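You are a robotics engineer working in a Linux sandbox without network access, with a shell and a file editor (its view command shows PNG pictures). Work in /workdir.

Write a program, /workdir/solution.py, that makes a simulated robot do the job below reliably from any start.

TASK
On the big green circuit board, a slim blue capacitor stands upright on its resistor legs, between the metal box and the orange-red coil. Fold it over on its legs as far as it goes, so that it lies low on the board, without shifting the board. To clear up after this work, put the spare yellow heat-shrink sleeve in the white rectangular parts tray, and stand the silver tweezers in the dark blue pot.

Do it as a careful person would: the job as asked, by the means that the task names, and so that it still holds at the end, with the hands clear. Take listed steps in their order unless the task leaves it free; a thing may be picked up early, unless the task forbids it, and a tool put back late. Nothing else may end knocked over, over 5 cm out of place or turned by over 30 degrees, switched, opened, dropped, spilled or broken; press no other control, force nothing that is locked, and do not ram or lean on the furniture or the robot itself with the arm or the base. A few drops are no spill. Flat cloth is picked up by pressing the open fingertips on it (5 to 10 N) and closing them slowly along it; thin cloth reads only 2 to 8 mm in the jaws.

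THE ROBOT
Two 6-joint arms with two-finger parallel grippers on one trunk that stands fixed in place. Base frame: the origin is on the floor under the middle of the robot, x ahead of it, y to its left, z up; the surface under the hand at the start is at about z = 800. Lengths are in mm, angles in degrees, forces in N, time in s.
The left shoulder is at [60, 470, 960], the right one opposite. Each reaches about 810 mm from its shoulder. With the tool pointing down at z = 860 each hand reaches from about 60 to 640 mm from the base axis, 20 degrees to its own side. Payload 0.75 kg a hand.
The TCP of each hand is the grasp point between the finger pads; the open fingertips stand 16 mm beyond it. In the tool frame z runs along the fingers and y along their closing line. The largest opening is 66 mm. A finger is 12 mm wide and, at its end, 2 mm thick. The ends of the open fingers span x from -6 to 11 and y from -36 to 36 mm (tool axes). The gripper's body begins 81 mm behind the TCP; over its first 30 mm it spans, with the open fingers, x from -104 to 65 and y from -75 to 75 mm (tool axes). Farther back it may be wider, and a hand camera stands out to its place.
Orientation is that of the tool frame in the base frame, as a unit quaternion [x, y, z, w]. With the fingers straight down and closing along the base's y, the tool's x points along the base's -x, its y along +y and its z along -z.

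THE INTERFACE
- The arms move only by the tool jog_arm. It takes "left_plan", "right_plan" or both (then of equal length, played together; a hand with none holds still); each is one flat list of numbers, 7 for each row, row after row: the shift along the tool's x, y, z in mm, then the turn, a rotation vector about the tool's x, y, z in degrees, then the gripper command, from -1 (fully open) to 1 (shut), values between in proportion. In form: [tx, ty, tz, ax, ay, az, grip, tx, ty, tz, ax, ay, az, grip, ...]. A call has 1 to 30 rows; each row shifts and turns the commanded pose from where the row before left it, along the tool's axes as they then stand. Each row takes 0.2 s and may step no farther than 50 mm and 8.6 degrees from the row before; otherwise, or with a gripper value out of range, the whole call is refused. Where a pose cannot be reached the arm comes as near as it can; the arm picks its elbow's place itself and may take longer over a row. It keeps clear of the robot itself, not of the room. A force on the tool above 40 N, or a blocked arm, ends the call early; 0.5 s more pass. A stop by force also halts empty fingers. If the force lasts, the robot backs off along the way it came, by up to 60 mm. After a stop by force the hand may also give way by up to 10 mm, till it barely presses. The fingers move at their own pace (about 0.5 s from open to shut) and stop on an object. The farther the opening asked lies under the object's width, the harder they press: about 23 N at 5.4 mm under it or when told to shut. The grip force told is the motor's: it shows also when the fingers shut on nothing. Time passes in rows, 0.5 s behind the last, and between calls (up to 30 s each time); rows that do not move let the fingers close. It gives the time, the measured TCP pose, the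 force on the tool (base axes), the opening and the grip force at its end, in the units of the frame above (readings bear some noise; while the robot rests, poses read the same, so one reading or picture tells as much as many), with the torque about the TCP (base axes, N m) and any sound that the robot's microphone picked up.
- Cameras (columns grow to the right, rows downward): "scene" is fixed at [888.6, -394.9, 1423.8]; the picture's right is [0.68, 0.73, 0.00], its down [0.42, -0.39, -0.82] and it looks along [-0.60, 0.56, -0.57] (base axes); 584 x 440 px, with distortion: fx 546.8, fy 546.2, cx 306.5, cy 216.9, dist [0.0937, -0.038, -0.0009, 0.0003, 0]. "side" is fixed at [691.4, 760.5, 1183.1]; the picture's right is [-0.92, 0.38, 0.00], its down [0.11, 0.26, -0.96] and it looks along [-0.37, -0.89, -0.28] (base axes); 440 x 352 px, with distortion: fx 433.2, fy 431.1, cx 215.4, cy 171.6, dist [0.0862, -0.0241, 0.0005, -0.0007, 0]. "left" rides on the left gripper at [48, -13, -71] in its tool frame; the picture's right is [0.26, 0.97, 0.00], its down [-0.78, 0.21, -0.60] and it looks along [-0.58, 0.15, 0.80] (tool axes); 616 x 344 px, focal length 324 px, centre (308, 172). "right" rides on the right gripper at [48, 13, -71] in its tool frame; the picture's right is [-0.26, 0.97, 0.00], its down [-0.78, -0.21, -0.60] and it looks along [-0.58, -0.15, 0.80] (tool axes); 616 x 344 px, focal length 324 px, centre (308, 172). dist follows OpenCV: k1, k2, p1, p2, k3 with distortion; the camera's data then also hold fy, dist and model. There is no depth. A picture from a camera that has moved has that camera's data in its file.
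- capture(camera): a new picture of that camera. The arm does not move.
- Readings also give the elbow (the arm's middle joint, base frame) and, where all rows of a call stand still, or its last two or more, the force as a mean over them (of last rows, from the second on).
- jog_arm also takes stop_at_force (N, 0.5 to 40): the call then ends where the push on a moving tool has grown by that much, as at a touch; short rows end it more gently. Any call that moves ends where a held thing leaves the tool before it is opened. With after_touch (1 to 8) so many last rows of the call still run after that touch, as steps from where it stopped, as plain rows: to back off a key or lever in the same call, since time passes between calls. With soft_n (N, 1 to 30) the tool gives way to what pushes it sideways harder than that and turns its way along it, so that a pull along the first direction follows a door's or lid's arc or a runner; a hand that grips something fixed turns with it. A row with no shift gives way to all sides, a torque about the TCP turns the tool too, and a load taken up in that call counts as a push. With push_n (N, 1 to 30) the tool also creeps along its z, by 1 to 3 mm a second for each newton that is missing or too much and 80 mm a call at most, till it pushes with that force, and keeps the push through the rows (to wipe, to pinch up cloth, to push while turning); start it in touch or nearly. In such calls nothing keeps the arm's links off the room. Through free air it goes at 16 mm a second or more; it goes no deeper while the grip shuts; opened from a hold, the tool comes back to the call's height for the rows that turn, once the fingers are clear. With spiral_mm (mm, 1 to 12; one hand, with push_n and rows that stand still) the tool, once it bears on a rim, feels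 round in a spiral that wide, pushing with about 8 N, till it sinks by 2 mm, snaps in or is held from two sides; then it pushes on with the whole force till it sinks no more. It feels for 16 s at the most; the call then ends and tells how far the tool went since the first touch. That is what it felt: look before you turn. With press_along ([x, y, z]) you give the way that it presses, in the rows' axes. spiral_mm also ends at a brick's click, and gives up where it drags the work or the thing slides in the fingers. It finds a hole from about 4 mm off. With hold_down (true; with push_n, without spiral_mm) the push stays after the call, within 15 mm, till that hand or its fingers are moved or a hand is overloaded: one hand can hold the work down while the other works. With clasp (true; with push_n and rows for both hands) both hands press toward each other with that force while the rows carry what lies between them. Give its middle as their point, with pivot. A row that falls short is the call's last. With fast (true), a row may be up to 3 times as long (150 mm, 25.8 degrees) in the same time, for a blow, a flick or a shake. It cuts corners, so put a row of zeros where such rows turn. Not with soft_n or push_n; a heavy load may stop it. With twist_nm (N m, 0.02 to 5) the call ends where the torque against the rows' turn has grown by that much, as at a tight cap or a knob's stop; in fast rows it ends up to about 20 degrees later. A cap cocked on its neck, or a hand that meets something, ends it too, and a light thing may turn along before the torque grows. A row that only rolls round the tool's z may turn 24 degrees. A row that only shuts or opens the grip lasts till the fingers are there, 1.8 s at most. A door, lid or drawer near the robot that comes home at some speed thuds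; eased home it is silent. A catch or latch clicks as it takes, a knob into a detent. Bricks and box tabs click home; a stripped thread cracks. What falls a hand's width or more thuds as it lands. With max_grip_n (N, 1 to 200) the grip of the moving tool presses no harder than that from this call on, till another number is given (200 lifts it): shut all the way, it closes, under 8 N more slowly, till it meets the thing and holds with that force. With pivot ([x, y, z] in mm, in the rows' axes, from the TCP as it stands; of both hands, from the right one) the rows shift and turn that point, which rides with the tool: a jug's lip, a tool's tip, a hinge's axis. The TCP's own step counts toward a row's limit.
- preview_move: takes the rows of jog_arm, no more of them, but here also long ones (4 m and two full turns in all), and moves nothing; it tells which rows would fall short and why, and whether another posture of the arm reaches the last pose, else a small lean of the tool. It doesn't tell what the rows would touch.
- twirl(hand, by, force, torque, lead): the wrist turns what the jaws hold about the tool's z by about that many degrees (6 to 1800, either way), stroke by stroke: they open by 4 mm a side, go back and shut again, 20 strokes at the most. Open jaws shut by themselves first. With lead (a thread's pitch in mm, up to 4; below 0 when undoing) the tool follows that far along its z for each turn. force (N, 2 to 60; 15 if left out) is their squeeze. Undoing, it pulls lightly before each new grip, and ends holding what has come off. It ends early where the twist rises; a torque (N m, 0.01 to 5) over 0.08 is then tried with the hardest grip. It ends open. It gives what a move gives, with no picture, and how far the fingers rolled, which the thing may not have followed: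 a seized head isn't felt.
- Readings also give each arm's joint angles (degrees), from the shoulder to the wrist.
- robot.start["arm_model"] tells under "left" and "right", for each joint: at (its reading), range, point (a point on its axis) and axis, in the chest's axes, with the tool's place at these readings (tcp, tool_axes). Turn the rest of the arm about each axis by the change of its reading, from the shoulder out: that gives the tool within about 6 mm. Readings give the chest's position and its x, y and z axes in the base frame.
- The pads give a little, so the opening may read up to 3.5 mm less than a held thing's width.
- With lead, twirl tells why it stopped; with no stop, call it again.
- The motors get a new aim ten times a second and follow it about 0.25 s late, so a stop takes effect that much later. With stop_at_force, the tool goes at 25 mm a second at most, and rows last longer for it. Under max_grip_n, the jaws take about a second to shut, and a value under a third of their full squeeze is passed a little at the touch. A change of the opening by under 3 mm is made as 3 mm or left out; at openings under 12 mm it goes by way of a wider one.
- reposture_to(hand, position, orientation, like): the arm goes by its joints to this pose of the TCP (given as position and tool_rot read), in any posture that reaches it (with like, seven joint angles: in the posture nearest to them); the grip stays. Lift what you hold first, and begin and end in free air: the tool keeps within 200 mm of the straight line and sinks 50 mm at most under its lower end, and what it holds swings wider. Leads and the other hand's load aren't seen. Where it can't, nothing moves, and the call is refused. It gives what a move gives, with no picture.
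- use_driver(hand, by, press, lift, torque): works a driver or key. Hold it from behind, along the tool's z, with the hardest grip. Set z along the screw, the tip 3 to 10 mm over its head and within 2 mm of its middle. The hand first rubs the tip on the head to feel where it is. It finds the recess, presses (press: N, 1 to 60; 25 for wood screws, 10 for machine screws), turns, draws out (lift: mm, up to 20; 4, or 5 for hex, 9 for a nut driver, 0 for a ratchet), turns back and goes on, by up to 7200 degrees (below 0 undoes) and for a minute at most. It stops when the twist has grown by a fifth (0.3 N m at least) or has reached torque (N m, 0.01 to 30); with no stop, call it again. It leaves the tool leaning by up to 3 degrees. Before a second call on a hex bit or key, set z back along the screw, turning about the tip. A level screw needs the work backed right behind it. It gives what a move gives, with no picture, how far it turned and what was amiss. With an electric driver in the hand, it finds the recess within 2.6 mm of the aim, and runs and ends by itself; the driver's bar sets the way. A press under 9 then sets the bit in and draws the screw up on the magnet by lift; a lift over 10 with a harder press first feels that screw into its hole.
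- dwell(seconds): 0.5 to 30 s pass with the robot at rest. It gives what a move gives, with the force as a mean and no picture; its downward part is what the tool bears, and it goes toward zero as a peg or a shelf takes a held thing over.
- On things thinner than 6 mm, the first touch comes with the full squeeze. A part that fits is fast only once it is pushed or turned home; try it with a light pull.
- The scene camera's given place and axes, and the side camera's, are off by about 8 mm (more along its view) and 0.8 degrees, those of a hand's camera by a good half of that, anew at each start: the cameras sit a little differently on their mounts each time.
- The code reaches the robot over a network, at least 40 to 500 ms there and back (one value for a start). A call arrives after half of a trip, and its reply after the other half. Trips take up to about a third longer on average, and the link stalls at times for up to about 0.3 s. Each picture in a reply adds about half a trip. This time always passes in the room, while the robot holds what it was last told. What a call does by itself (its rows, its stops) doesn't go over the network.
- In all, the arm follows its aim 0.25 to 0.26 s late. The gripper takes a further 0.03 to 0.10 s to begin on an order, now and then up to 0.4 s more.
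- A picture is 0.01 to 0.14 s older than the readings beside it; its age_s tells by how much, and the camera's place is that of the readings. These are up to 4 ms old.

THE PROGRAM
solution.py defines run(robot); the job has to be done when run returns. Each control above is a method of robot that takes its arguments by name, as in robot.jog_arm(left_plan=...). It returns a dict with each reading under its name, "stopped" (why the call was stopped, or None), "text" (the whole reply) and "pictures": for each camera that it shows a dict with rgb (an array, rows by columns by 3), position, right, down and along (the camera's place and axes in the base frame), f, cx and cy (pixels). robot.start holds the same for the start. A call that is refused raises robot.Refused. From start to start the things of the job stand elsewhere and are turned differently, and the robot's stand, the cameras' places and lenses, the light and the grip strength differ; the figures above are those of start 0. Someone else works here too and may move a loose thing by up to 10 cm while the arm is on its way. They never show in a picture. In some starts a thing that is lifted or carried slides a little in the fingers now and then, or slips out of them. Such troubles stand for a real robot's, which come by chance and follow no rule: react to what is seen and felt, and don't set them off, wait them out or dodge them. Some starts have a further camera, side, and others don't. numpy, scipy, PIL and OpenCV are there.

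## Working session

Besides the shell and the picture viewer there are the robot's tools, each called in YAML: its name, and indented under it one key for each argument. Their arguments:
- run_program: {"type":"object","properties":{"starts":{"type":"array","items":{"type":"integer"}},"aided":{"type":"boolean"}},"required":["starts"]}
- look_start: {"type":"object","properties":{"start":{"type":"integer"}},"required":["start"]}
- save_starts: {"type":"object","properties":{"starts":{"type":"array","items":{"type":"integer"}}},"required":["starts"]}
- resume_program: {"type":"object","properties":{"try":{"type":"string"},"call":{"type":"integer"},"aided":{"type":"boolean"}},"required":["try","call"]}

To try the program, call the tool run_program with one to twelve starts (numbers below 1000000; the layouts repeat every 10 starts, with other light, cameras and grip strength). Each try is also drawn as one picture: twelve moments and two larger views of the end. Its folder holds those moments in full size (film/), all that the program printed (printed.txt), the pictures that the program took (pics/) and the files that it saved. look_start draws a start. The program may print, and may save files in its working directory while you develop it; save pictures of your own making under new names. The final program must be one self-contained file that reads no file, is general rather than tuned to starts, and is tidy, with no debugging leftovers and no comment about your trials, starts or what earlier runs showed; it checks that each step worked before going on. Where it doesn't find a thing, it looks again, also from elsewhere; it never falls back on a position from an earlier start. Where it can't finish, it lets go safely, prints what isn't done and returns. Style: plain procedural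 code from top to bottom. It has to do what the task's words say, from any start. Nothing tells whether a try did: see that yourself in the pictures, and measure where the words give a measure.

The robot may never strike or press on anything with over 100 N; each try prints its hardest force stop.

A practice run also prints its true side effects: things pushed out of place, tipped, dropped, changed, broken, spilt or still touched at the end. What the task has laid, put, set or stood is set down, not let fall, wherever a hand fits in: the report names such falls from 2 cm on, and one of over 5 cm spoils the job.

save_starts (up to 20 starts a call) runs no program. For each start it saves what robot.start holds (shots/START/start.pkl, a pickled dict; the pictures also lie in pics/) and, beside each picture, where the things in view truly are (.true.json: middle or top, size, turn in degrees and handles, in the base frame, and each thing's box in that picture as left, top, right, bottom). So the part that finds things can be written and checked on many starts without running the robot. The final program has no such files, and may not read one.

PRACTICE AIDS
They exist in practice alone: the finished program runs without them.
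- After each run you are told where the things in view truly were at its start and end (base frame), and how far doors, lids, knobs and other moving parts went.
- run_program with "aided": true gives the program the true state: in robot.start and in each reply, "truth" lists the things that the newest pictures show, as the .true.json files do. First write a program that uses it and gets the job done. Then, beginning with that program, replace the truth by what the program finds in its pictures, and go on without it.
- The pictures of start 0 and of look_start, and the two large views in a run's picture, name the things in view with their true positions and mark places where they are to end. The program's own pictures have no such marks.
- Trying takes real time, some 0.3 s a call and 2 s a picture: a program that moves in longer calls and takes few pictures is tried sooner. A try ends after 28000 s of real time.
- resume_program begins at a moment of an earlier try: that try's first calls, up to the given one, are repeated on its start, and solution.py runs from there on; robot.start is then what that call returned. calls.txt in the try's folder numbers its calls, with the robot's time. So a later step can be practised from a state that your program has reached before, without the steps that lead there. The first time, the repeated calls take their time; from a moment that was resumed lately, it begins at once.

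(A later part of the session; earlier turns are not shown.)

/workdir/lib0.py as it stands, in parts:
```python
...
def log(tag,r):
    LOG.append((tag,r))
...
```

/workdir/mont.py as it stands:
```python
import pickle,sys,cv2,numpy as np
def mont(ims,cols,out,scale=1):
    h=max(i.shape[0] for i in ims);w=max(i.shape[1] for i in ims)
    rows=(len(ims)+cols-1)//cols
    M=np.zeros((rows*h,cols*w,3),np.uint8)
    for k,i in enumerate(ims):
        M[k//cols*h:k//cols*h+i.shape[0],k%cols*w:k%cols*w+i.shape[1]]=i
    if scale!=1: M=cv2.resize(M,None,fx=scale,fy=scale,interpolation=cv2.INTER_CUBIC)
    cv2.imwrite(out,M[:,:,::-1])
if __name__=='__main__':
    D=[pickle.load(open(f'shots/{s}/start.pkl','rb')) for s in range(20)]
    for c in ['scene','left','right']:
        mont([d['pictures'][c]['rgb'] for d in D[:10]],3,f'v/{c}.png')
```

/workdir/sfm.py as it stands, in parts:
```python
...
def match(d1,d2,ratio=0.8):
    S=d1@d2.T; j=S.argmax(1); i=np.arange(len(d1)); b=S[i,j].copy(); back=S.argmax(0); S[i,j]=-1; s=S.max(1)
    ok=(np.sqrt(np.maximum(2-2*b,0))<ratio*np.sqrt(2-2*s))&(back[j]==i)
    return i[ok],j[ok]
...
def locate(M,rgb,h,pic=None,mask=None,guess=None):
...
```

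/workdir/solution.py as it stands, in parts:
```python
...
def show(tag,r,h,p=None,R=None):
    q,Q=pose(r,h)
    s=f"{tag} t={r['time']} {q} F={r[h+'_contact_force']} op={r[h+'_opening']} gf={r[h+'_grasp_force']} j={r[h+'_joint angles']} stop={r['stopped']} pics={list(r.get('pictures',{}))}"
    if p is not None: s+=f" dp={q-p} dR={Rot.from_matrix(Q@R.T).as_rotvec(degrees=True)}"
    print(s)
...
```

```bash
cd /workdir; mkdir -p src; cat > src/a_core.py <<'E'
"""Fold the capacitor over, put the sleeve in the tray and stand the tweezers in the pot.

Lengths are in mm and angles in degrees. A pose is a 4 x 4 matrix in the base frame;
the pose of a hand is that of the middle of its fingertips, with the tool's axes.
"""
from itertools import combinations, product
from types import SimpleNamespace

import cv2
import numpy as np
from scipy import ndimage
from scipy.optimize import least_squares
from scipy.spatial.transform import Rotation

UP = np.array([0.0, 0.0, 1.0])
BENCH_Z = 800.0
JOINTS = [0, 1, 3, 4, 5, 6]             # the readings hold a third joint that never moves
TIP = np.array([2.5, 0.0, 16.5])        # middle of the fingertips, seen from the TCP
TIP_HALF_WIDTH = 5.0
FULL_OPENING = 66.0


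class Unfinished(Exception):
    """A step cannot be completed."""


# ---------------------------------------------------------------- geometry

def unit(vector):
    return vector / np.linalg.norm(vector, axis=-1, keepdims=True)


def level(vector):
    return np.asarray(vector, float) * [1.0, 1.0, 0.0]


def turn(rotation_vector):
    return cv2.Rodrigues(np.radians(np.asarray(rotation_vector, float)))[0]


def turn_of(matrix):
    return Rotation.from_matrix(matrix).as_rotvec(degrees=True)


def make_pose(place, axes=np.eye(3)):
    pose = np.eye(4)
    pose[:3, :3], pose[:3, 3] = axes, place
    return pose


def shifted(pose, shift):
    return make_pose(pose[:3, 3] + shift, pose[:3, :3])


def hand_axes(ahead, lean_to=UP, lean=0.0):
    """Fingers down and the camera looking `ahead`, then the fingertips swung toward `lean_to`."""
    ahead = unit(level(ahead))
    upright = np.column_stack([-ahead, np.cross(UP, ahead), -UP])
    if lean == 0:
        return upright
    return turn(lean * np.cross(unit(level(lean_to)), UP)) @ upright


# ---------------------------------------------------------------- the arms

def make_arm(robot, side):
    start = robot.start
    model = start["arm_model"][side]
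    chest = make_pose(start["chest position"], np.array(start["chest axes"]).T)
    tool = Rotation.from_matrix(np.array(model["tool_axes"]).T).as_matrix()
    arm = SimpleNamespace(
        robot=robot, side=side, chest=chest,
        axes=unit(np.array(model["axis"])[JOINTS]), points=np.array(model["point"])[JOINTS],
        home=np.array(model["at"])[JOINTS], limits=np.array(model["range"])[JOINTS],
        home_pose=make_pose(model["tcp"], tool) @ make_pose(TIP),
        offsets=np.zeros(6), way=np.zeros(6), lag=np.zeros(6), grip=-1.0, bench=BENCH_Z, fingers=None)
    arm.shoulder = (chest @ np.append(arm.points[1], 1.0))[:3]
    take_readings(arm, start)
    arm.command = read_pose(arm, start)
    arm.given_mount = np.linalg.inv(forward(arm, arm.home)[0]) @ given_camera_pose(start["pictures"][side])
    arm.mount = arm.given_mount
    return arm


def forward(arm, joints):
    """The hand's pose at these joint angles, and its Jacobian (per degree)."""
    pose, axes, points = arm.chest, [], []
    for axis, point, angle in zip(arm.axes, arm.points, joints - arm.home):
        axes.append(pose[:3, :3] @ axis)
        points.append(pose[:3, :3] @ point + pose[:3, 3])
        swing = turn(axis * angle)
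        pose = pose @ make_pose(point - swing @ point, swing)
    pose = pose @ arm.home_pose
    speeds = np.radians(np.cross(axes, pose[:3, 3] - np.array(points)))
    return pose, np.hstack([speeds, axes]).T


def inverse(arm, pose, joints, damping=1e-3):
    """The joint angles for a pose, near the given ones, and by how much they miss it."""
    joints = np.array(joints, float)
    for _ in range(40):
        reached, jacobian = forward(arm, joints)
        miss = np.append(pose[:3, 3] - reached[:3, 3], turn_of(pose[:3, :3] @ reached[:3, :3].T))
        step = np.linalg.solve(jacobian.T @ jacobian + damping * np.eye(6), jacobian.T @ miss)
        joints += step / max(1.0, np.abs(step).max() / 20)
        if np.abs(step).max() < 1e-3:
            break
    return joints, np.linalg.norm(miss)


def joints_for(arm, pose, near=None):
    """Joint readings that truly bring the hand to the pose with room to spare, or None."""
    if near is None:
        out = unit(level(pose[:3, 3] - arm.shoulder))
        over = make_pose(arm.shoulder + 400 * out, hand_axes(out))
        near = inverse(arm, over, arm.home)[0] - arm.offsets
    joints, miss = inverse(arm, pose, near + arm.offsets)
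    joints = (joints - arm.offsets + 180) % 360 - 180
    inside = np.all((joints > arm.limits[:, 0] + 4) & (joints < arm.limits[:, 1] - 4))
    return joints if miss < 0.3 and inside and 22 < joints[2] < 150 else None


def read_pose(arm, reply):
    axes = Rotation.from_quat(reply[arm.side + "_tool_rot"]).as_matrix()
    return make_pose(reply[arm.side + "_position"], axes) @ make_pose(TIP)


def take_readings(arm, reply):
    coarse = np.array(reply[arm.side + "_joint angles"])[JOINTS]
    arm.joints = inverse(arm, read_pose(arm, reply), coarse, damping=0.3)[0]
    arm.opening = reply[arm.side + "_opening"]


def hand_pose(arm):
    return forward(arm, arm.joints + arm.offsets)[0]


def play(arm, poses, rests=0, **options):
    """Send the commanded pose through these poses, one a row. False if the arm was stopped."""
    rows = []
    for pose in poses:
        step = make_pose(TIP) @ np.linalg.inv(arm.command) @ pose @ make_pose(-TIP)
        rows.append([*step[:3, 3], *turn_of(step[:3, :3]), arm.grip])
        arm.command = pose
    rows += [[0.0] * 6 + [arm.grip]] * rests
    for first in range(0, len(rows), 30):
        plan = [float(number) for row in rows[first:first + 30] for number in row]
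        reply = arm.robot.jog_arm(**{arm.side + "_plan": plan}, **options)
        take_readings(arm, reply)
        arm.reply = reply
        if reply["stopped"] or "out of reach" in reply["text"]:
            arm.command, arm.way, arm.lag = read_pose(arm, reply), np.zeros(6), np.zeros(6)
            return False
    return True


def usual_lag(arm, joints, way):
    """How far a command has to lead each joint for it to move that way against its friction."""
    reach = np.linalg.norm(level(forward(arm, joints)[0][:3, 3] - arm.shoulder))
    lag = way * [0.15, 0.4, 0.5, 0.2, 0.25, 0.3]
    if way[1] < 0:
        lag[1] = -np.interp(reach, [200, 460, 640], [0.7, 1.5, 2.4])
    return lag


def move_joints(arm, waypoints, pace=25.0, rests=1, free=True):
    """Go through joint waypoints at `pace` mm a row, with the command leading by each joint's lag.

    After a free move the lag that remains is measured; in touch with something it is kept.
    """
    poses, joints = [], arm.joints
    for goal in waypoints:
        way = np.where(np.abs(goal - joints) > 0.06, np.sign(goal - joints), arm.way)
        if np.any(way != arm.way):
            arm.lag = np.where(way == arm.way, arm.lag, usual_lag(arm, goal, way))
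            arm.way = way
            poses.append(forward(arm, joints + arm.lag)[0])
        jacobians = [forward(arm, at)[1] for at in np.linspace(joints, goal, 3)]
        travel = max(np.linalg.norm(jacobian[:3] @ (goal - joints)) for jacobian in jacobians)
        swing = max(np.linalg.norm(jacobian[3:] @ (goal - joints)) for jacobian in jacobians)
        count = int(max(travel / pace, swing / 7, np.abs(goal - joints).max() / 9)) + 1
        poses += [forward(arm, at + arm.lag)[0] for at in np.linspace(joints, goal, count + 1)[1:]]
        joints = goal
    if not play(arm, poses, rests):
        return False
    if free:
        usual = usual_lag(arm, joints, arm.way)
        arm.lag = np.clip(arm.lag + joints - arm.joints, usual - 1.0, usual + 1.0)
    return True


def move(arm, poses, **options):
    """Move the hand through true poses. False if it was stopped on the way."""
    waypoints, near = [], arm.joints
    for pose in poses:
        near = joints_for(arm, pose, near)
        if near is None:
            near = joints_for(arm, pose)
        if near is None:
            raise Unfinished("the %s hand cannot reach %s" % (arm.side, np.round(pose[:3, 3])))
        waypoints.append(near)
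    return move_joints(arm, waypoints, **options)


def set_opening(arm, opening, force=200):
    arm.grip = 1.0 - 2.0 * opening / FULL_OPENING
    play(arm, [], rests=3, max_grip_n=force)


def park(arm):
    """Take the hand up and to its own side, out of the other arm's way."""
    ahead = np.array([1.0, 0.0, 0.0])
    move(arm, [make_pose(arm.shoulder + 260 * ahead + 80 * UP, hand_axes(ahead))], pace=35, rests=0)


# ---------------------------------------------------------------- pictures

def given_camera_pose(picture):
    axes = np.column_stack([picture["right"], picture["down"], picture["along"]])
    return make_pose(picture["position"], Rotation.from_matrix(axes).as_matrix())


def make_view(picture, arm=None):
    """A picture with its lens and pose; that of a hand's camera also holds the arm's joints."""
    lens = np.array([[picture["f"], 0, picture["cx"] - 0.5],
                     [0, picture.get("fy", picture["f"]), picture["cy"] - 0.5], [0, 0, 1]])
    rgb = np.ascontiguousarray(picture["rgb"], np.uint8)
    if "dist" in picture:
        rgb = cv2.undistort(rgb, lens, np.array(picture["dist"], float))
    view = SimpleNamespace(rgb=rgb, lens=lens, pose=given_camera_pose(picture), arm=arm)
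    if arm:
        view.joints = inverse(arm, view.pose @ np.linalg.inv(arm.given_mount), arm.joints)[0]
        view.pose = forward(arm, view.joints + arm.offsets)[0] @ arm.mount
    return view


def look(arm):
    return make_view(arm.robot.capture(camera=arm.side)["pictures"][arm.side], arm)


def project(view, points):
    seen = (np.asarray(points) - view.pose[:3, 3]) @ view.pose[:3, :3] @ view.lens.T
    return seen[..., :2] / np.maximum(seen[..., 2:], 1e-6)


def camera_rays(view, pixels):
    pixels = np.asarray(pixels, float)
    return unit(np.concatenate([pixels, np.ones_like(pixels[..., :1])], -1) @ np.linalg.inv(view.lens).T)


def on_plane(view, pixels, z):
    rays = camera_rays(view, pixels) @ view.pose[:3, :3].T
    return view.pose[:3, 3] + rays * (z - view.pose[2, 3]) / np.minimum(rays[..., 2:], -1e-3)


def viewpoint(arm, target, distance, bearing=0.0):
    """The most upright hand pose from which the camera looks at the target."""
    out = level(target - arm.shoulder)
    for lean in range(0, 55, 5):
        axes = hand_axes(turn(bearing * UP) @ out, out, lean)
        pose = make_pose(target - axes @ (arm.mount[:3, 3] + distance * arm.mount[:3, 2]), axes)
        if joints_for(arm, pose) is not None:
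            return pose
    return None


def look_around(arm, target, stations):
    """Views of the target from those of the (distance, bearing) stations that can be reached."""
    views = []
    for distance, bearing in stations:
        pose = viewpoint(arm, target, distance, bearing)
        if pose is not None and move(arm, [pose], pace=30, rests=4):
            views.append(look(arm))
    return views


# ---------------------------------------------------------------- calibration

def find_fingers(views):
    """Masks of the two open fingers: what stays dark while the hand moves."""
    brightest = np.max([view.rgb.max(axis=2) for view in views], axis=0)
    dark = ndimage.binary_opening(brightest < 0.55 * np.percentile(brightest, 75), iterations=1)
    labels, count = ndimage.label(dark)
    largest = 1 + np.argsort(np.bincount(labels.ravel())[1:])[-2:]
    if count < 2:
        raise Unfinished("the fingers do not show in the hand's pictures")
    return sorted((labels == label for label in largest), key=lambda mask: np.nonzero(mask)[1].mean())


def fingertip_misses(view, mount, outlines):
    """How far each finger's outline reaches past its projected tip, in a fan of directions (px)."""
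    camera = SimpleNamespace(pose=mount, lens=view.lens)
    misses = []
    for y, outline in zip((-FULL_OPENING / 2, FULL_OPENING / 2), outlines):
        corners = project(camera, [[TIP_HALF_WIDTH, y, 0], [-TIP_HALF_WIDTH, y, 0]])
        pointing = corners.mean(axis=0) - project(camera, [0, 1.2 * y, -30])
        angles = np.arctan2(pointing[1], pointing[0]) + np.radians(np.linspace(-45, 45, 7))
        fan = np.array([np.cos(angles), np.sin(angles)])
        misses.append((outline @ fan).max(axis=0) + 0.5 - (corners @ fan).max(axis=0))
    return np.concatenate(misses)


def match_features(views, hidden):
    """For each pair of views, the camera rays to the details that both show."""
    sift = cv2.SIFT_create(1500, contrastThreshold=0.02)
    mask = cv2.resize(np.uint8(~hidden), None, fx=2, fy=2, interpolation=cv2.INTER_NEAREST)
    for view in views:
        if not hasattr(view, "details"):
            grey = cv2.cvtColor(view.rgb, cv2.COLOR_RGB2GRAY)
            keys, looks = sift.detectAndCompute(cv2.resize(grey, None, fx=2, fy=2, interpolation=cv2.INTER_CUBIC), mask)
            pixels = np.array([key.pt for key in keys]).reshape(-1, 2) / 2 - 0.375
            view.details = camera_rays(view, pixels), looks
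    pairs = []
    for (i, a), (j, b) in combinations(enumerate(views), 2):
        if min(len(a.details[0]), len(b.details[0])) < 20:
            continue
        found = cv2.BFMatcher().knnMatch(a.details[1], b.details[1], k=2)
        found = [best for best, second in found if best.distance < 0.78 * second.distance]
        if len(found) < 20:
            continue
        rays_a = a.details[0][[match.queryIdx for match in found]]
        rays_b = b.details[0][[match.trainIdx for match in found]]
        agree = cv2.findEssentialMat(rays_a[:, :2] / rays_a[:, 2:], rays_b[:, :2] / rays_b[:, 2:], np.eye(3),
                                     cv2.RANSAC, 0.999, 1.0 / a.lens[0, 0])[1]
        if agree is not None and np.count_nonzero(agree) >= 15:
            pairs.append((i, j, rays_a[agree.ravel() > 0], rays_b[agree.ravel() > 0]))
    return pairs


def calibrate(arm, views):
    """Fit the joints' offsets and the camera's mount to the views; return the details' places.

    Rays to the same detail have to meet, and the fingertips have to show where they are.
    """
    fingers = find_fingers(views)
    arm.fingers = ndimage.binary_dilation(ndimage.binary_fill_holes(fingers[0] | fingers[1]), iterations=4)
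    outlines = [np.argwhere(mask & ~ndimage.binary_erosion(mask))[:, ::-1] for mask in fingers]
    pairs = match_features(views, arm.fingers)
    if len(pairs) < 4:
        raise Unfinished("too few details to calibrate the %s arm on" % arm.side)
    spread = np.array([1, 1, 1.5, 3, 3, 3, 5, 5, 5, 0.5, 0.5, 0.5])

    def apply(values):
        arm.offsets = values[:6]
        arm.mount = make_pose(arm.given_mount[:3, 3] + values[6:9], turn(values[9:]) @ arm.given_mount[:3, :3])
        for view in views:
            view.pose = forward(arm, view.joints + arm.offsets)[0] @ arm.mount
        for i, j, rays_a, rays_b in pairs:
            a, b = views[i].pose, views[j].pose
            yield a[:3, 3], b[:3, 3] - a[:3, 3], rays_a @ a[:3, :3].T, rays_b @ b[:3, :3].T

    def misses(values, blur):
        parts = [values / spread]
        for _, base, a, b in apply(values):
            slope = np.hypot(np.linalg.norm(np.cross(base, a), axis=1), np.linalg.norm(np.cross(base, b), axis=1))
            pixels = views[0].lens[0, 0] * (np.cross(a, b) @ base) / slope
            parts.append(np.tanh(pixels / blur) * blur * 10 / np.sqrt(len(a) + 30))
        return np.concatenate(parts + [fingertip_misses(views[0], arm.mount, outlines)])

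    values = np.zeros(12)
    for blur in (30, 5, 1):
        values = least_squares(misses, values, args=(blur,), x_scale=spread, diff_step=None, max_nfev=20).x
    places = []
    for origin, base, a, b in apply(values):
        normal = np.cross(a, b)
        sine = np.linalg.norm(normal, axis=1)
        depth = np.sum(np.cross(base, b) * normal, axis=1) / sine ** 2
        places.append((origin + depth[:, None] * a)[(sine > 0.2) & (np.abs(normal @ base) < 0.004 * depth * sine)])
    return np.vstack(places)
E
cat > src/dev.py <<'E'

# ---- development helpers
import pickle, time
np.set_printoptions(precision=1,suppress=True,linewidth=200)
LOG=[]
def wrap(robot):
    for name in ('jog_arm','capture'):
        def mk(name,f):
            def g(**kw):
                r=f(**kw); LOG.append((name,kw,r)); return r
            return g
        setattr(robot,name,mk(name,getattr(robot,name)))
    LOG.append(('start',{},robot.start))
def save(extra=None):
    pickle.dump((LOG,extra),open('log.pkl','wb'))
def truth(r,name):
    return [t for t in r['truth'] if name in t['name']]
E
cat > e4.py <<'E'
def run(robot):
    wrap(robot)
    left,right=make_arm(robot,'left'),make_arm(robot,'right')
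    cap=np.array(truth(robot.start,'capac')[0]['centre'])
    board=cap+[-20,-82,-18]
    park(right)
    V=[make_view(robot.start['pictures']['left'],left)]
    V+=look_around(left,board,[(400,0),(330,35),(300,0),(330,-35)])
    V+=look_around(left,cap,[(220,-60),(160,-20),(150,30),(170,70),(200,110)])
    V+=look_around(left,cap+[-250,100,-24],[(250,0),(150,20)])
    V+=look_around(left,cap+[-283,-10,-24],[(250,0)])
    V+=look_around(left,cap+[-300,-140,-24],[(300,0)])
    park(left)
    W=look_around(right,board,[(480,0),(400,-30),(350,0),(400,35)])
    W+=look_around(right,cap+[-300,-140,-24],[(350,0),(250,-50)])
    W+=look_around(right,cap+[-270,-300,-24],[(350,0)])
    print(len(V),len(W))
    save()
E
cat src/a_core.py src/dev.py e4.py > solution.py
cat > fake.py <<'E'
import pickle,copy,numpy as np
from types import SimpleNamespace
def robot_for(start): return SimpleNamespace(start=start)
E
python3 - <<'E'
import pickle,time
exec(open('/workdir/src/a_core.py').read())
np.set_printoptions(precision=1,suppress=True)
for s in (0,2,4):
  d=pickle.load(open(f'/workdir/shots/{s}/start.pkl','rb'));rb=SimpleNamespace(start=d)
  L,R=make_arm(rb,'left'),make_arm(rb,'right');cap=np.array([663,161+{2:-50,4:50}.get(s,0),824.]);board=cap+[-20,-82,-18]
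  for a,t,st in [(L,board,[(400,0),(330,35),(300,0),(330,-35)]),(L,cap,[(220,-60),(160,-20),(150,30),(170,70),(200,110)]),(R,board,[(480,0),(400,-30),(350,0),(400,35)])]:
    for x in st:
        p=viewpoint(a,t,*x)
        print(s,a.side,x,None if p is None else (p[:3,3],joints_for(a,p)))
E
```

```text
0 left (400, 0) (array([ 461.4,  142.4, 1039.7]), array([ 39.2,  40.6,  28.4,   0. , 111. ,   5.3]))
0 left (330, 35) (array([473.7,  54.7, 963.9]), array([45.7, 45.4, 35.3, -2. , 89.6, 46.6]))
0 left (300, 0) (array([507.1, 130.2, 947.7]), array([37.3, 42.4, 43.4, -0.3, 89.3,  3.4]))
0 left (330, -35) (array([542.8, 209.6, 970.6]), array([ 28.3,  38.4,  46.2,   0.5,  90.5, -40.5]))
0 left (220, -60) (array([625. , 248.8, 901.7]), array([ 21.2,  51.1,  36.5,   1. ,  82.5, -66. ]))
0 left (160, -20) (array([616.3, 190.9, 856.1]), array([ 26.7,  58.7,  30.4,   0.1,  80.9, -20.5]))
0 left (150, 30) (array([614.9, 152.2, 847.9]), array([29.9, 58. , 34.1, -0.7, 73. , 32.9]))
0 left (170, 70) (array([618.2, 122.4, 868.2]), array([32.3, 57.3, 32.8, -1.8, 70. , 75.4]))
0 left (200, 110) (array([634.4, 107.8, 907.9]), array([ 33. ,  51.1,  40.4,  -3.4,  58.7, 116.8]))
0 right (480, 0) (array([ 398.5,  -69.9, 1059.2]), array([50.2, 29.8, 44.4, -1.2, 95.9,  6.7]))
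0 right (400, -30) (array([399.3,  33. , 978.6]), array([57.5, 39.9, 44.3, -4.9, 76.5, 44.6]))
0 right (350, 0) (array([469.1, -30.5, 952.4]), array([47.4, 42.9, 42.7, -1.1, 79.4,  4.1]))
0 right (400, 35) (array([ 519.6, -130.6,  985.4]), array([ 35.9,  34.3,  51.7,   1.9,  79.1, -42.5]))
2 left (400, 0) (array([ 449.5,  113.5, 1022.7]), array([42.6, 34.4, 43.2, -0.5, 97.5,  5.4]))
2 left (330, 35) (array([462.4,  21.5, 952.4]), array([49. , 43.7, 41.3, -3.1, 80.4, 47. ]))
2 left (300, 0) (array([500.7,  94. , 934.9]), array([40.7, 41.8, 47.4, -0.6, 80.9,  3.6]))
2 left (330, -35) (array([538.7, 172.7, 956.4]), array([ 31.6,  37. ,  51.9,   0.9,  81.2, -40.6]))
2 left (220, -60) (array([624.1, 203.9, 894.8]), array([ 24.9,  50.4,  39.9,   1.5,  74.8, -66.1]))
2 left (160, -20) (array([615.6, 144.1, 851.2]), array([ 30.4,  60.5,  28.6,   0.1,  76. , -20.4]))
2 left (150, 30) (array([613.3, 105.3, 844.8]), array([33.6, 60.7, 30.5, -1. , 68.9, 33. ]))
2 left (170, 70) (array([613.5,  76.9, 866.6]), array([35.8, 59.2, 30.7, -2.3, 65.2, 75.5]))
2 left (200, 110) (array([625.7,  63.8, 907.9]), array([ 36.5,  51.6,  41.3,  -4.1,  52.3, 117.2]))
2 right (480, 0) (array([ 410.1,  -92. , 1082.6]), array([ 47.4,  39.1,  22.4,  -0.6, 113.6,   6.5]))
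2 right (400, -30) (array([410.6,   5.4, 996.5]), array([54.7, 41.9, 36. , -3.6, 87.5, 43.8]))
2 right (350, 0) (array([475.3, -62.3, 969.6]), array([44.7, 44. , 36.7, -0.7, 89.4,  4.1]))
2 right (400, 35) (array([ 522.5, -162.4, 1005.2]), array([ 33.3,  36. ,  44.2,   1.2,  89.9, -42.2]))
4 left (400, 0) (array([ 458.8,  182. , 1039.9]), array([ 35.8,  30.1,  47.1,   0. , 102.8,   5.4]))
4 left (330, 35) (array([488.1,  88.3, 974.5]), array([ 41.9,  50.3,  23.3,  -1. , 101.5,  46.3]))
4 left (300, 0) (array([516.3, 166. , 959.6]), array([33.7, 45. , 36.1,  0. , 98.9,  3.3]))
4 left (330, -35) (array([549. , 245.8, 983.7]), array([ 24.8,  42.1,  36.8,  -0. , 101.1, -40.6]))
4 left (220, -60) (array([626.7, 293. , 908. ]), array([ 17.4,  54.2,  28.9,   0.5,  91.9, -65.9]))
4 left (160, -20) (array([618. , 237. , 860.9]), array([ 22.7,  59.5,  27.6,   0. ,  88. , -20.6]))
4 left (150, 30) (array([617.9, 199. , 851.2]), array([25.9, 57.5, 33.8, -0.5, 78.8, 32.7]))
4 left (170, 70) (array([624. , 168.8, 869.9]), array([28.3, 57.2, 31.6, -1.3, 76.3, 75.2]))
4 left (200, 110) (array([643.9, 153.5, 907.3]), array([ 29. ,  51.6,  37.7,  -2.6,  65.8, 116.3]))
4 right (480, 0) (array([ 389. ,  -45.2, 1034. ]), array([53. , 26.5, 55.5, -1.9, 83.2,  7.1]))
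4 right (400, -30) (array([390.3,  63. , 960.1]), array([60.1, 40.5, 48.1, -6.5, 67.3, 45.5]))
4 right (350, 0) (array([464.2,   3.6, 934.4]), array([50. , 44.1, 45.1, -1.5, 70.9,  4.4]))
4 right (400, 35) (array([527.5, -86.4, 985.4]), array([ 38.9,  47.2,  28.4,   1.7,  89.5, -41.7]))
```

```bash
cd /workdir; sed -i 's/\[(220,-60),(160,-20),(150,30),(170,70),(200,110)\]/[(220,-60),(175,-20),(170,30),(180,70),(200,110)]/' e4.py; cat src/a_core.py src/dev.py e4.py > solution.py
```

```text
(no output)
```

run_program:
  starts: [0,7,4]
  aided: true

```text
start 0: the program ran to its end; ended at 71 s after 42 calls; force stops 0; side effects: none; picture: runs/006_start0/film.png
truly, at the start (base frame, mm): upright blue capacitor middle [663.0, 161.0, 824.0], turned to -0.0 degrees (shut 0.0, open 68.0); wide heat-shrink sleeve middle [410.0, 270.0, 803.0], turned -90.0 degrees; white parts tray top [380.0, 150.0, 803.0], turned -90.0 degrees; curved tweezers middle [357.0, 31.0, 801.0], turned 173.0 degrees; tool pot middle [443.0, -106.0, 840.0], turned 17.0 degrees; tweezers leaf middle [357.0, 31.0, 805.0], turned to 5.0 degrees (shut 5.0, open 0.0); cement resistor middle [362.0, 150.0, 806.0], turned -96.0 degrees; cement resistor middle [386.0, 150.0, 806.0], turned -82.0 degrees; one-amp ceramic fuse middle [416.0, 166.0, 806.0], turned -90.0 degrees; white parts tray middle [380.0, 150.0, 807.0], turned -90.0 degrees; two-amp ceramic fuse middle [410.0, 136.0, 806.0], turned -70.0 degrees; fine heat-shrink sleeve middle [510.0, -2.0, 803.0], turned -15.0 degrees; wide heat-shrink sleeve middle [534.0, -72.0, 805.0], turned -80.0 degrees; thin heat-shrink sleeve middle [538.0, -2.0, 803.0], turned -70.0 degrees; solid-core audio wire middle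 [581.0, -122.0, 803.0], turned -90.0 degrees; processor chip middle [600.0, 8.0, 811.0], turned -90.0 degrees
truly, at the end (base frame, mm): upright blue capacitor middle [663.0, 161.0, 824.0], turned to -0.0 degrees (shut 0.0, open 68.0); wide heat-shrink sleeve middle [410.0, 270.0, 803.0], turned -90.0 degrees; white parts tray top [380.0, 150.0, 803.0], turned -90.0 degrees; curved tweezers middle [357.0, 31.0, 801.0], turned 173.0 degrees; tool pot middle [443.0, -106.0, 840.0], turned 17.0 degrees; tweezers leaf middle [357.0, 31.0, 805.0], turned to 5.0 degrees (shut 5.0, open 0.0); test cartridge middle [546.0, -240.0, 809.0], turned -90.0 degrees; flux brush middle [559.0, 395.0, 807.0], turned -28.0 degrees; wide heat-shrink sleeve middle [534.0, -72.0, 805.0], turned -80.0 degrees; fine heat-shrink sleeve middle [510.0, -2.0, 803.0], turned -15.0 degrees; solid-core audio wire middle [581.0, -122.0, 803.0], turned -90.0 degrees; one-amp ceramic fuse middle [416.0, 166.0, 806.0], turned -90.0 degrees; thin heat-shrink sleeve middle [538.0, -2.0, 803.0], turned -70.0 degrees; cement resistor middle [362.0, 150.0, 806.0], turned -96.0 degrees; video upgrade board middle [618.0, -200.0, 804.0], turned -90.0 degrees; solvent dish middle [650.0, 435.0, 815.0], turned -90.0 degrees
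truly, parts that move: upright blue capacitor turns from 0 (shut) to 68 (open) degrees: -0 at the start, -0 to -0 on the way, -0 at the end; tweezers leaf turns from 5 (shut) to 0 (open) degrees: 5 at the start, 5 to 5 on the way, 5 at the end; phase trimmer wheel turns from -130 (shut) to 130 (open) degrees: -0 at the start, -0 to -0 on the way, -0 at the end; hue trimmer wheel turns from -130 (shut) to 130 (open) degrees: -0 at the start, -0 to -0 on the way, -0 at the end; channel switch slides from 0 (shut) to 5 (open) mm: 0 at the start, 0 to 0 on the way, 0 at the end; board power switch slides from 0 (shut) to 6 (open) mm: 0 at the start, 0 to 0 on the way, 0 at the end; reset button slides from 0 (shut) to 2 (open) mm: -0 at the start, -0 to -0 on the way, -0 at the end
14 7

start 7: the program ran to its end; ended at 84 s after 41 calls; force stops 1, the hardest at 40 N; side effects: none; picture: runs/006_start7/film.png
truly, at the start (base frame, mm): upright blue capacitor middle [663.0, 111.0, 824.0], turned to -0.0 degrees (shut 0.0, open 68.0); wide heat-shrink sleeve middle [410.0, 220.0, 803.0], turned -90.0 degrees; white parts tray top [380.0, 100.0, 803.0], turned -90.0 degrees; curved tweezers middle [299.0, 35.0, 801.0], turned 91.0 degrees; tool pot middle [348.0, -247.0, 840.0], turned 53.0 degrees; cement resistor middle [362.0, 100.0, 806.0], turned -96.0 degrees; cement resistor middle [386.0, 100.0, 806.0], turned -82.0 degrees; white parts tray middle [380.0, 100.0, 807.0], turned -90.0 degrees; one-amp ceramic fuse middle [416.0, 116.0, 806.0], turned -90.0 degrees; two-amp ceramic fuse middle [410.0, 86.0, 806.0], turned -70.0 degrees; tweezers leaf middle [299.0, 35.0, 805.0], turned to 5.0 degrees (shut 5.0, open 0.0); video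 chip middle [609.0, 122.0, 811.0], turned -90.0 degrees; wide heat-shrink sleeve middle [534.0, -122.0, 805.0], turned -80.0 degrees; flux brush middle [559.0, 345.0, 807.0], turned -28.0 degrees; thin heat-shrink sleeve middle [538.0, -52.0, 803.0], turned -70.0 degrees; phase trimmer wheel middle [636.0, 50.0, 810.0], turned to -0.0 degrees (shut -130.0, open 130.0)
truly, at the end (base frame, mm): wide heat-shrink sleeve middle [410.0, 220.0, 803.0], turned -90.0 degrees; white parts tray top [380.0, 100.0, 803.0], turned -90.0 degrees; curved tweezers middle [299.0, 35.0, 801.0], turned 91.0 degrees; tool pot middle [348.0, -247.0, 840.0], turned 53.0 degrees; tweezers leaf middle [299.0, 35.0, 805.0], turned to 5.0 degrees (shut 5.0, open 0.0); test cartridge middle [546.0, -290.0, 809.0], turned -90.0 degrees; wide heat-shrink sleeve middle [534.0, -122.0, 805.0], turned -80.0 degrees; flux brush middle [559.0, 345.0, 807.0], turned -28.0 degrees; solid-core audio wire middle [580.0, -172.0, 803.0], turned -90.0 degrees; thin heat-shrink sleeve middle [538.0, -52.0, 803.0], turned -70.0 degrees; wand cable middle [648.0, 539.0, 807.0]; solvent dish middle [650.0, 385.0, 815.0], turned -90.0 degrees; video upgrade board middle [618.0, -250.0, 804.0], turned -90.0 degrees; cement resistor middle [362.0, 100.0, 806.0], turned -96.0 degrees; two-amp ceramic fuse middle [410.0, 86.0, 806.0], turned -70.0 degrees; white parts tray middle [380.0, 100.0, 807.0], turned -90.0 degrees
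truly, parts that move: upright blue capacitor turns from 0 (shut) to 68 (open) degrees: -0 at the start, -0 to -0 on the way, -0 at the end; tweezers leaf turns from 5 (shut) to 0 (open) degrees: 5 at the start, 5 to 5 on the way, 5 at the end; phase trimmer wheel turns from -130 (shut) to 130 (open) degrees: -0 at the start, -0 to -0 on the way, -0 at the end; hue trimmer wheel turns from -130 (shut) to 130 (open) degrees: -0 at the start, -0 to -0 on the way, -0 at the end; tubing box lid turns from 0 (shut) to 110 (open) degrees: -0 at the start, -0 to -0 on the way, -0 at the end; channel switch slides from 0 (shut) to 5 (open) mm: 0 at the start, 0 to 0 on the way, 0 at the end; board power switch slides from 0 (shut) to 6 (open) mm: 0 at the start, 0 to 0 on the way, 0 at the end; reset button slides from 0 (shut) to 2 (open) mm: -0 at the start, -0 to -0 on the way, -0 at the end
13 7

start 4: the program ran to its end; ended at 71 s after 42 calls; force stops 0; side effects: none; picture: runs/006_start4/film.png
truly, at the start (base frame, mm): upright blue capacitor middle [663.0, 211.0, 824.0], turned to -0.0 degrees (shut 0.0, open 68.0); wide heat-shrink sleeve middle [410.0, 320.0, 803.0], turned -90.0 degrees; white parts tray top [380.0, 200.0, 803.0], turned -90.0 degrees; curved tweezers middle [363.0, 93.0, 801.0], turned 153.0 degrees; tool pot middle [357.0, -18.0, 840.0], turned 47.0 degrees; tweezers leaf middle [363.0, 93.0, 805.0], turned to 5.0 degrees (shut 5.0, open 0.0); cement resistor middle [362.0, 200.0, 806.0], turned -96.0 degrees; two-amp ceramic fuse middle [410.0, 186.0, 806.0], turned -70.0 degrees; cement resistor middle [386.0, 200.0, 806.0], turned -82.0 degrees; white parts tray middle [380.0, 200.0, 807.0], turned -90.0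 degrees; wide heat-shrink sleeve middle [534.0, -22.0, 805.0], turned -80.0 degrees; one-amp ceramic fuse middle [416.0, 216.0, 806.0], turned -90.0 degrees; thin heat-shrink sleeve middle [538.0, 48.0, 803.0], turned -70.0 degrees; solid-core audio wire middle [581.0, -72.0, 803.0], turned -90.0 degrees; test cartridge middle [546.0, -190.0, 809.0], turned -90.0 degrees; processor chip middle [600.0, 58.0, 811.0], turned -90.0 degrees
truly, at the end (base frame, mm): upright blue capacitor middle [663.0, 211.0, 824.0], turned to -0.0 degrees (shut 0.0, open 68.0); wide heat-shrink sleeve middle [410.0, 320.0, 803.0], turned -90.0 degrees; white parts tray top [380.0, 200.0, 803.0], turned -90.0 degrees; curved tweezers middle [363.0, 93.0, 801.0], turned 153.0 degrees; tool pot middle [357.0, -18.0, 840.0], turned 47.0 degrees; tweezers leaf middle [363.0, 93.0, 805.0], turned to 5.0 degrees (shut 5.0, open 0.0); test cartridge middle [546.0, -190.0, 809.0], turned -90.0 degrees; flux brush middle [559.0, 445.0, 807.0], turned -28.0 degrees; one-amp ceramic fuse middle [416.0, 216.0, 806.0], turned -90.0 degrees; cement resistor middle [362.0, 200.0, 806.0], turned -96.0 degrees; cement resistor middle [386.0, 200.0, 806.0], turned -82.0 degrees; white parts tray middle [380.0, 200.0, 807.0], turned -90.0 degrees; wide heat-shrink sleeve middle [534.0, -22.0, 805.0], turned -80.0 degrees; two-amp ceramic fuse middle [410.0, 186.0, 806.0], turned -70.0 degrees; fine heat-shrink sleeve middle [510.0, 48.0, 803.0], turned -15.0 degrees; solid-core audio wire middle [581.0, -72.0, 803.0], turned -90.0 degrees
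truly, parts that move: upright blue capacitor turns from 0 (shut) to 68 (open) degrees: -0 at the start, -0 to -0 on the way, -0 at the end; tweezers leaf turns from 5 (shut) to 0 (open) degrees: 5 at the start, 5 to 5 on the way, 5 at the end; phase trimmer wheel turns from -130 (shut) to 130 (open) degrees: -0 at the start, -0 to -0 on the way, -0 at the end; board power switch slides from 0 (shut) to 6 (open) mm: 0 at the start, 0 to 0 on the way, 0 at the end; hue trimmer wheel turns from -130 (shut) to 130 (open) degrees: -0 at the start, -0 to -0 on the way, -0 at the end; channel switch slides from 0 (shut) to 5 (open) mm: 0 at the start, 0 to 0 on the way, 0 at the end; reset button slides from 0 (shut) to 2 (open) mm: -0 at the start, -0 to -0 on the way, -0 at the end
14 7
```

```bash
cd /workdir; cat > calls.py <<'E'
import pickle,sys,numpy as np
np.set_printoptions(precision=1,suppress=True,linewidth=200)
L,extra=pickle.load(open(sys.argv[1]+'/log.pkl','rb'))
a=int(sys.argv[2]) if len(sys.argv)>2 else 0; b=int(sys.argv[3]) if len(sys.argv)>3 else 999
for i,(n,kw,r) in enumerate(L):
    if n!='jog_arm' or not a<=i<=b: continue
    h='left' if 'left_plan' in kw else 'right'
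    print(i,f"{r['time']:.1f}",h[0],len(kw[h+'_plan'])//7,r[h+'_position'],np.array(r[h+'_joint angles'])[[0,1,3,4,5,6]],'F',r[h+'_contact_force'],'op',r[h+'_opening'],r[h+'_grasp_force'],r['stopped'] or '',[l for l in r['text'].split('\n')[1:] if not l.startswith(('right_','left_','chest','left joints','right joints','stopped'))] or '')
E
python3 calls.py runs/006_start7 0 28
cat > replay.py <<'E'
import pickle,time,sys
exec(open('/workdir/src/a_core.py').read())
import sfm
np.set_printoptions(precision=1,suppress=True,linewidth=200)
def load(run):
    L,extra=pickle.load(open(run+'/log.pkl','rb'))
    rb=SimpleNamespace(start=L[0][2]);A={h:make_arm(rb,h) for h in('left','right')}
    V={h:[make_view(rb.start['pictures'][h],A[h])] for h in A}
    for i,(n,kw,r) in enumerate(L[1:]):
        if n=='jog_arm':
            for h in A: take_readings(A[h],r)
        elif kw['camera'] in A:
            v=make_view(r['pictures'][kw['camera']],A[kw['camera']]);v.truth=r.get('truth');v.call=i+1;V[kw['camera']].append(v)
    return rb,A,V
E
cat > ev_cal.py <<'E'
exec(open('replay.py').read())
M=pickle.load(open('map.pkl','rb'))
for s in (0,7,4):
    rb,A,V=load(f'runs/006_start{s}');dy={2:-50,7:-50,4:50}.get(s%10,0)
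    for h,n in (('left',5),('left',9),('right',5)):
        for v in V[h]:
            if not hasattr(v,'gt'):
                g=sfm.locate(M,v.rgb,h);v.gt=None if g is None or g[2]<30 else make_pose(g[0]+[0,dy,0],g[1])
        t=time.time();P=calibrate(A[h],V[h][:n]);a=A[h]
        print(s,h,n,f'{time.time()-t:.1f}s',a.offsets,a.mount[:3,3]-a.given_mount[:3,3],len(P),'z',np.percentile(P[:,2],[10,25,50,75]))
        out=[]
        for v in V[h]:
            if v.gt is None: continue
            p=forward(a,v.joints+a.offsets)[0]@a.mount
            out.append(np.r_[p[:3,3]-v.gt[:3,3],turn_of(p[:3,:3]@v.gt[:3,:3].T)])
        out=np.array(out);print('    mean',out.mean(0),'sd',out.std(0),'max',np.abs(out-out.mean(0)).max(0),len(out))
E
python3 ev_cal.py
```

```text
1 3.8 r 15 [322.3, -471.8, 1053.9] [ -0.9 -18.  109.9   0.7  88.5  -1.1] F [13.7, 0.9, 5.8] op 66.1 0.1  
2 6.8 l 11 [451.5, 115.9, 1040.5] [42.3 34.3 43.1 -0.6 97.8  5.2] F [-21.9, 18.7, -11.4] op 66.1 0.1  
4 10.6 l 11 [460.8, 25.8, 967.8] [48.9 43.4 41.9 -2.9 80.2 47. ] F [-18.8, 21.8, -6.1] op 66.1 0.0  
6 14.2 l 11 [499.2, 96.8, 951.2] [40.5 41.5 47.8 -0.3 81.1  3.4] F [24.1, -22.6, 4.8] op 66.1 0.0  
8 17.8 l 10 [539.6, 173.1, 974.1] [ 31.3  37.4  50.9   1.3  81.7 -40.9] F [26.0, -16.5, 3.5] op 66.1 0.0  
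10 21.1 l 9 [622.4, 201.9, 910.4] [ 25.   51.7  37.4   1.5  76.1 -65.9] F [-28.7, 13.1, -3.3] op 66.1 0.0  
12 24.8 l 11 [606.7, 150.5, 883.4] [ 30.1  54.6  37.3   0.5  72.4 -20.7] F [0.3, 0.8, 4.4] op 66.1 0.0  
14 28.9 l 13 [594.1, 110.1, 868.7] [34.4 54.  42.  -1.6 64.1 33.9] F [30.0, -21.2, -0.7] op 66.1 0.0  
16 32.6 l 11 [601.8, 80.1, 887.7] [36.4 57.7 32.4 -2.6 65.8 76.5] F [-27.2, 21.8, -3.5] op 66.1 0.0  
18 34.9 l 11 [605.1, 78.6, 895.1] [36.5 56.6 33.7 -2.9 63.7 83.7] F [-11.5, 9.2, -0.9] op 66.1 0.0 stopped in row 4 (left hand): the force on the tool passed its limit at 40 N (the readings are from after the stop); the commanded pose is now the measured one ['stops so far: 1, the hardest at 40 N']
19 39.8 l 20 [320.1, 249.7, 931.5] [ 40.3   1.6 113.5   0.   64.5   3.5] F [12.0, -8.5, -1.1] op 66.1 0.1  ['stops so far: 1, the hardest at 40 N']
21 43.1 l 9 [375.1, 213.0, 852.8] [ 39.2  19.5 105.1   0.   54.4  22.8] F [-9.9, 6.0, 2.1] op 66.1 0.0  ['stops so far: 1, the hardest at 40 N']
23 46.5 l 10 [298.1, 158.1, 933.9] [ 52.8  10.  101.8  -0.2  67.3   3.1] F [0.9, 0.4, -8.3] op 66.1 0.0  ['stops so far: 1, the hardest at 40 N']
25 49.8 l 9 [268.7, 63.0, 975.8] [62.9 20.  78.8 -0.2 80.5  4.1] F [-7.7, 17.2, -5.3] op 66.1 0.0  ['stops so far: 1, the hardest at 40 N']
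27 54.7 l 17 [320.1, 469.6, 1056.2] [ -1.  -18.4 109.8   1.4  89.1  -1.9] F [14.1, 0.1, 4.1] op 66.1 0.1  ['stops so far: 1, the hardest at 40 N']
28 59.8 r 21 [413.5, -94.7, 1098.8] [ 46.9  37.8  25.   -0.7 112.1   7. ] F [-17.0, -18.0, -13.4] op 66.1 0.1  ['stops so far: 1, the hardest at 40 N']
0 left 5 2.2s [ 0.   0.3 -0.6 -2.7  2.3 -2.9] [-7.5 -1.3  5.6] 341 z [802.7 803.9 805.4 809.6]
    mean [0.7 8.3 0.  0.1 0.2 1. ] sd [1.1 2.2 0.6 0.2 0.1 0.1] max [1.7 4.2 1.7 0.3 0.3 0.3] 13
0 left 9 5.0s [ 0.   0.3 -0.9 -2.7  2.4 -3.2] [-7.5 -1.5  5.8] 650 z [806.3 807.  809.  814. ]
    mean [ 1.1  8.1  1.6  0.  -0.1  0.8] sd [1.1 2.3 0.6 0.1 0.1 0.1] max [2.  4.6 1.9 0.2 0.3 0.3] 13
0 right 5 1.9s [-0.   0.3  0.  -3.3  0.8  2.2] [ 8.5 -3.5  0.9] 271 z [801.4 803.4 806.9 818.6]
    mean [ 6.2 -7.4 -0.5  0.4  0.5 -0.7] sd [1.1 1.7 1.  0.1 0.1 0.2] max [1.9 3.  2.  0.2 0.2 0.4] 8
7 left 5 1.9s [-0.   0.  -0.3  5.  -0.4 -1.5] [ 2.3  0.8 -3.7] 192 z [802.7 803.8 805.3 808.2]
    mean [ -4.6 -14.6  -0.9   0.3   0.   -1.8] sd [2.6 3.3 0.8 0.1 0.1 0.1] max [4.5 5.6 2.1 0.1 0.2 0.1] 12
7 left 9 6.5s [ 0.  -0.2 -0.5  4.9 -0.1 -1.3] [ 2.5  0.9 -4. ] 307 z [807.  808.1 809.9 813.8]
    mean [ -5.1 -14.2   2.7   0.1   0.   -1.7] sd [2.6 3.4 0.6 0.1 0.1 0.1] max [4.9 5.7 1.2 0.1 0.2 0.1] 12
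7 right 5 2.6s [ 0.  -0.1 -0.4  1.4  0.5  2. ] [-3.3  0.1 -1.6] 127 z [808.1 810.  814.8 824.8]
    mean [-0.4  1.9  2.3  0.2  0.   0.5] sd [1.1 1.1 0.9 0.1 0.1 0.1] max [2.  1.7 2.1 0.1 0.1 0.2] 8
4 left 5 1.8s [-0.  -0.9 -1.2  0.5  4.1 -3. ] [-5.5  7.5  4.5] 313 z [822.7 824.2 826.4 829.8]
    mean [-9.  -1.  13.5 -0.5 -1.2 -0.5] sd [1.8 2.1 2.4 0.3 0.2 0.2] max [3.5 5.2 5.2 0.6 0.4 0.3] 13
4 left 9 5.8s [ 0.  -0.4 -1.4  0.6  4.2 -2.7] [-6.   7.5  4.7] 493 z [817.5 818.8 820.4 823.9]
    mean [-7.9 -1.9 10.6 -0.4 -0.8 -0.4] sd [1.6 1.6 1.5 0.2 0.1 0.1] max [2.8 4.3 3.6 0.4 0.3 0.3] 13
4 right 5 2.2s [-0.  -0.3 -0.9  0.4 -0.1 -3.2] [-2.4 -0.3  2.6] 143 z [812.1 814.2 818.8 841. ]
    mean [ 5.3 -0.1  6.9  0.3 -0.4  0.2] sd [0.6 0.8 1.1 0.1 0.1 0.1] max [1.  1.6 2.3 0.2 0.2 0.2] 7
```

```bash
cd /workdir; cat > t1.py <<'E'
exec(open('replay.py').read())
from mont import mont
M=pickle.load(open('map.pkl','rb'));ims=[]
for s in (0,7,4):
    rb,A,V=load(f'runs/006_start{s}')
    for v in V['left'][1:9]:
        g=sfm.locate(M,v.rgb,'left');v.pose=make_pose(g[0],g[1]);u=project(v,[663,162,826])
        ims.append(cv2.resize(cv2.getRectSubPix(v.rgb,(70,70),tuple(u)),None,fx=3,fy=3,interpolation=cv2.INTER_CUBIC))
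mont(ims,8,'v/a.png')
Rc=np.array([[0.256, 0.967, -0.001], [-0.776, 0.205, -0.597], [-0.577, 0.153, 0.802]]).T;c=np.array([47.3,-12.7,-70.5])+[-7.5,-1.5,5.7]
ray=lambda u:Rc@np.r_[(np.array(u)-[308,172])/323.5,1]
for nm,u,y in [('inner -x L',(67,344),-33),('inner -x R',(470,344),33),('inner +x L',(0,125),-33),('inner +x R',(616,235),33)]:
    d=ray(u);print(nm,c+d*(y-c[1])/d[1])
n1=np.cross(ray((201,63)),ray((0,66)));n2=np.cross(ray((438.5,123)),ray((616,204)))*[1,-1,1]
d=np.cross(n1,n2);print('ridge',np.round(d/-d[2],2))
E
python3 t1.py
```

```text
inner -x L [ -8.6 -33.  -44.9]
inner -x R [-14.7  33.  -34.2]
inner +x L [ 23.1 -33.  -43.8]
inner +x R [ 19.3  33.  -35.8]
ridge [ 0.2 -0.3 -1. ]
```

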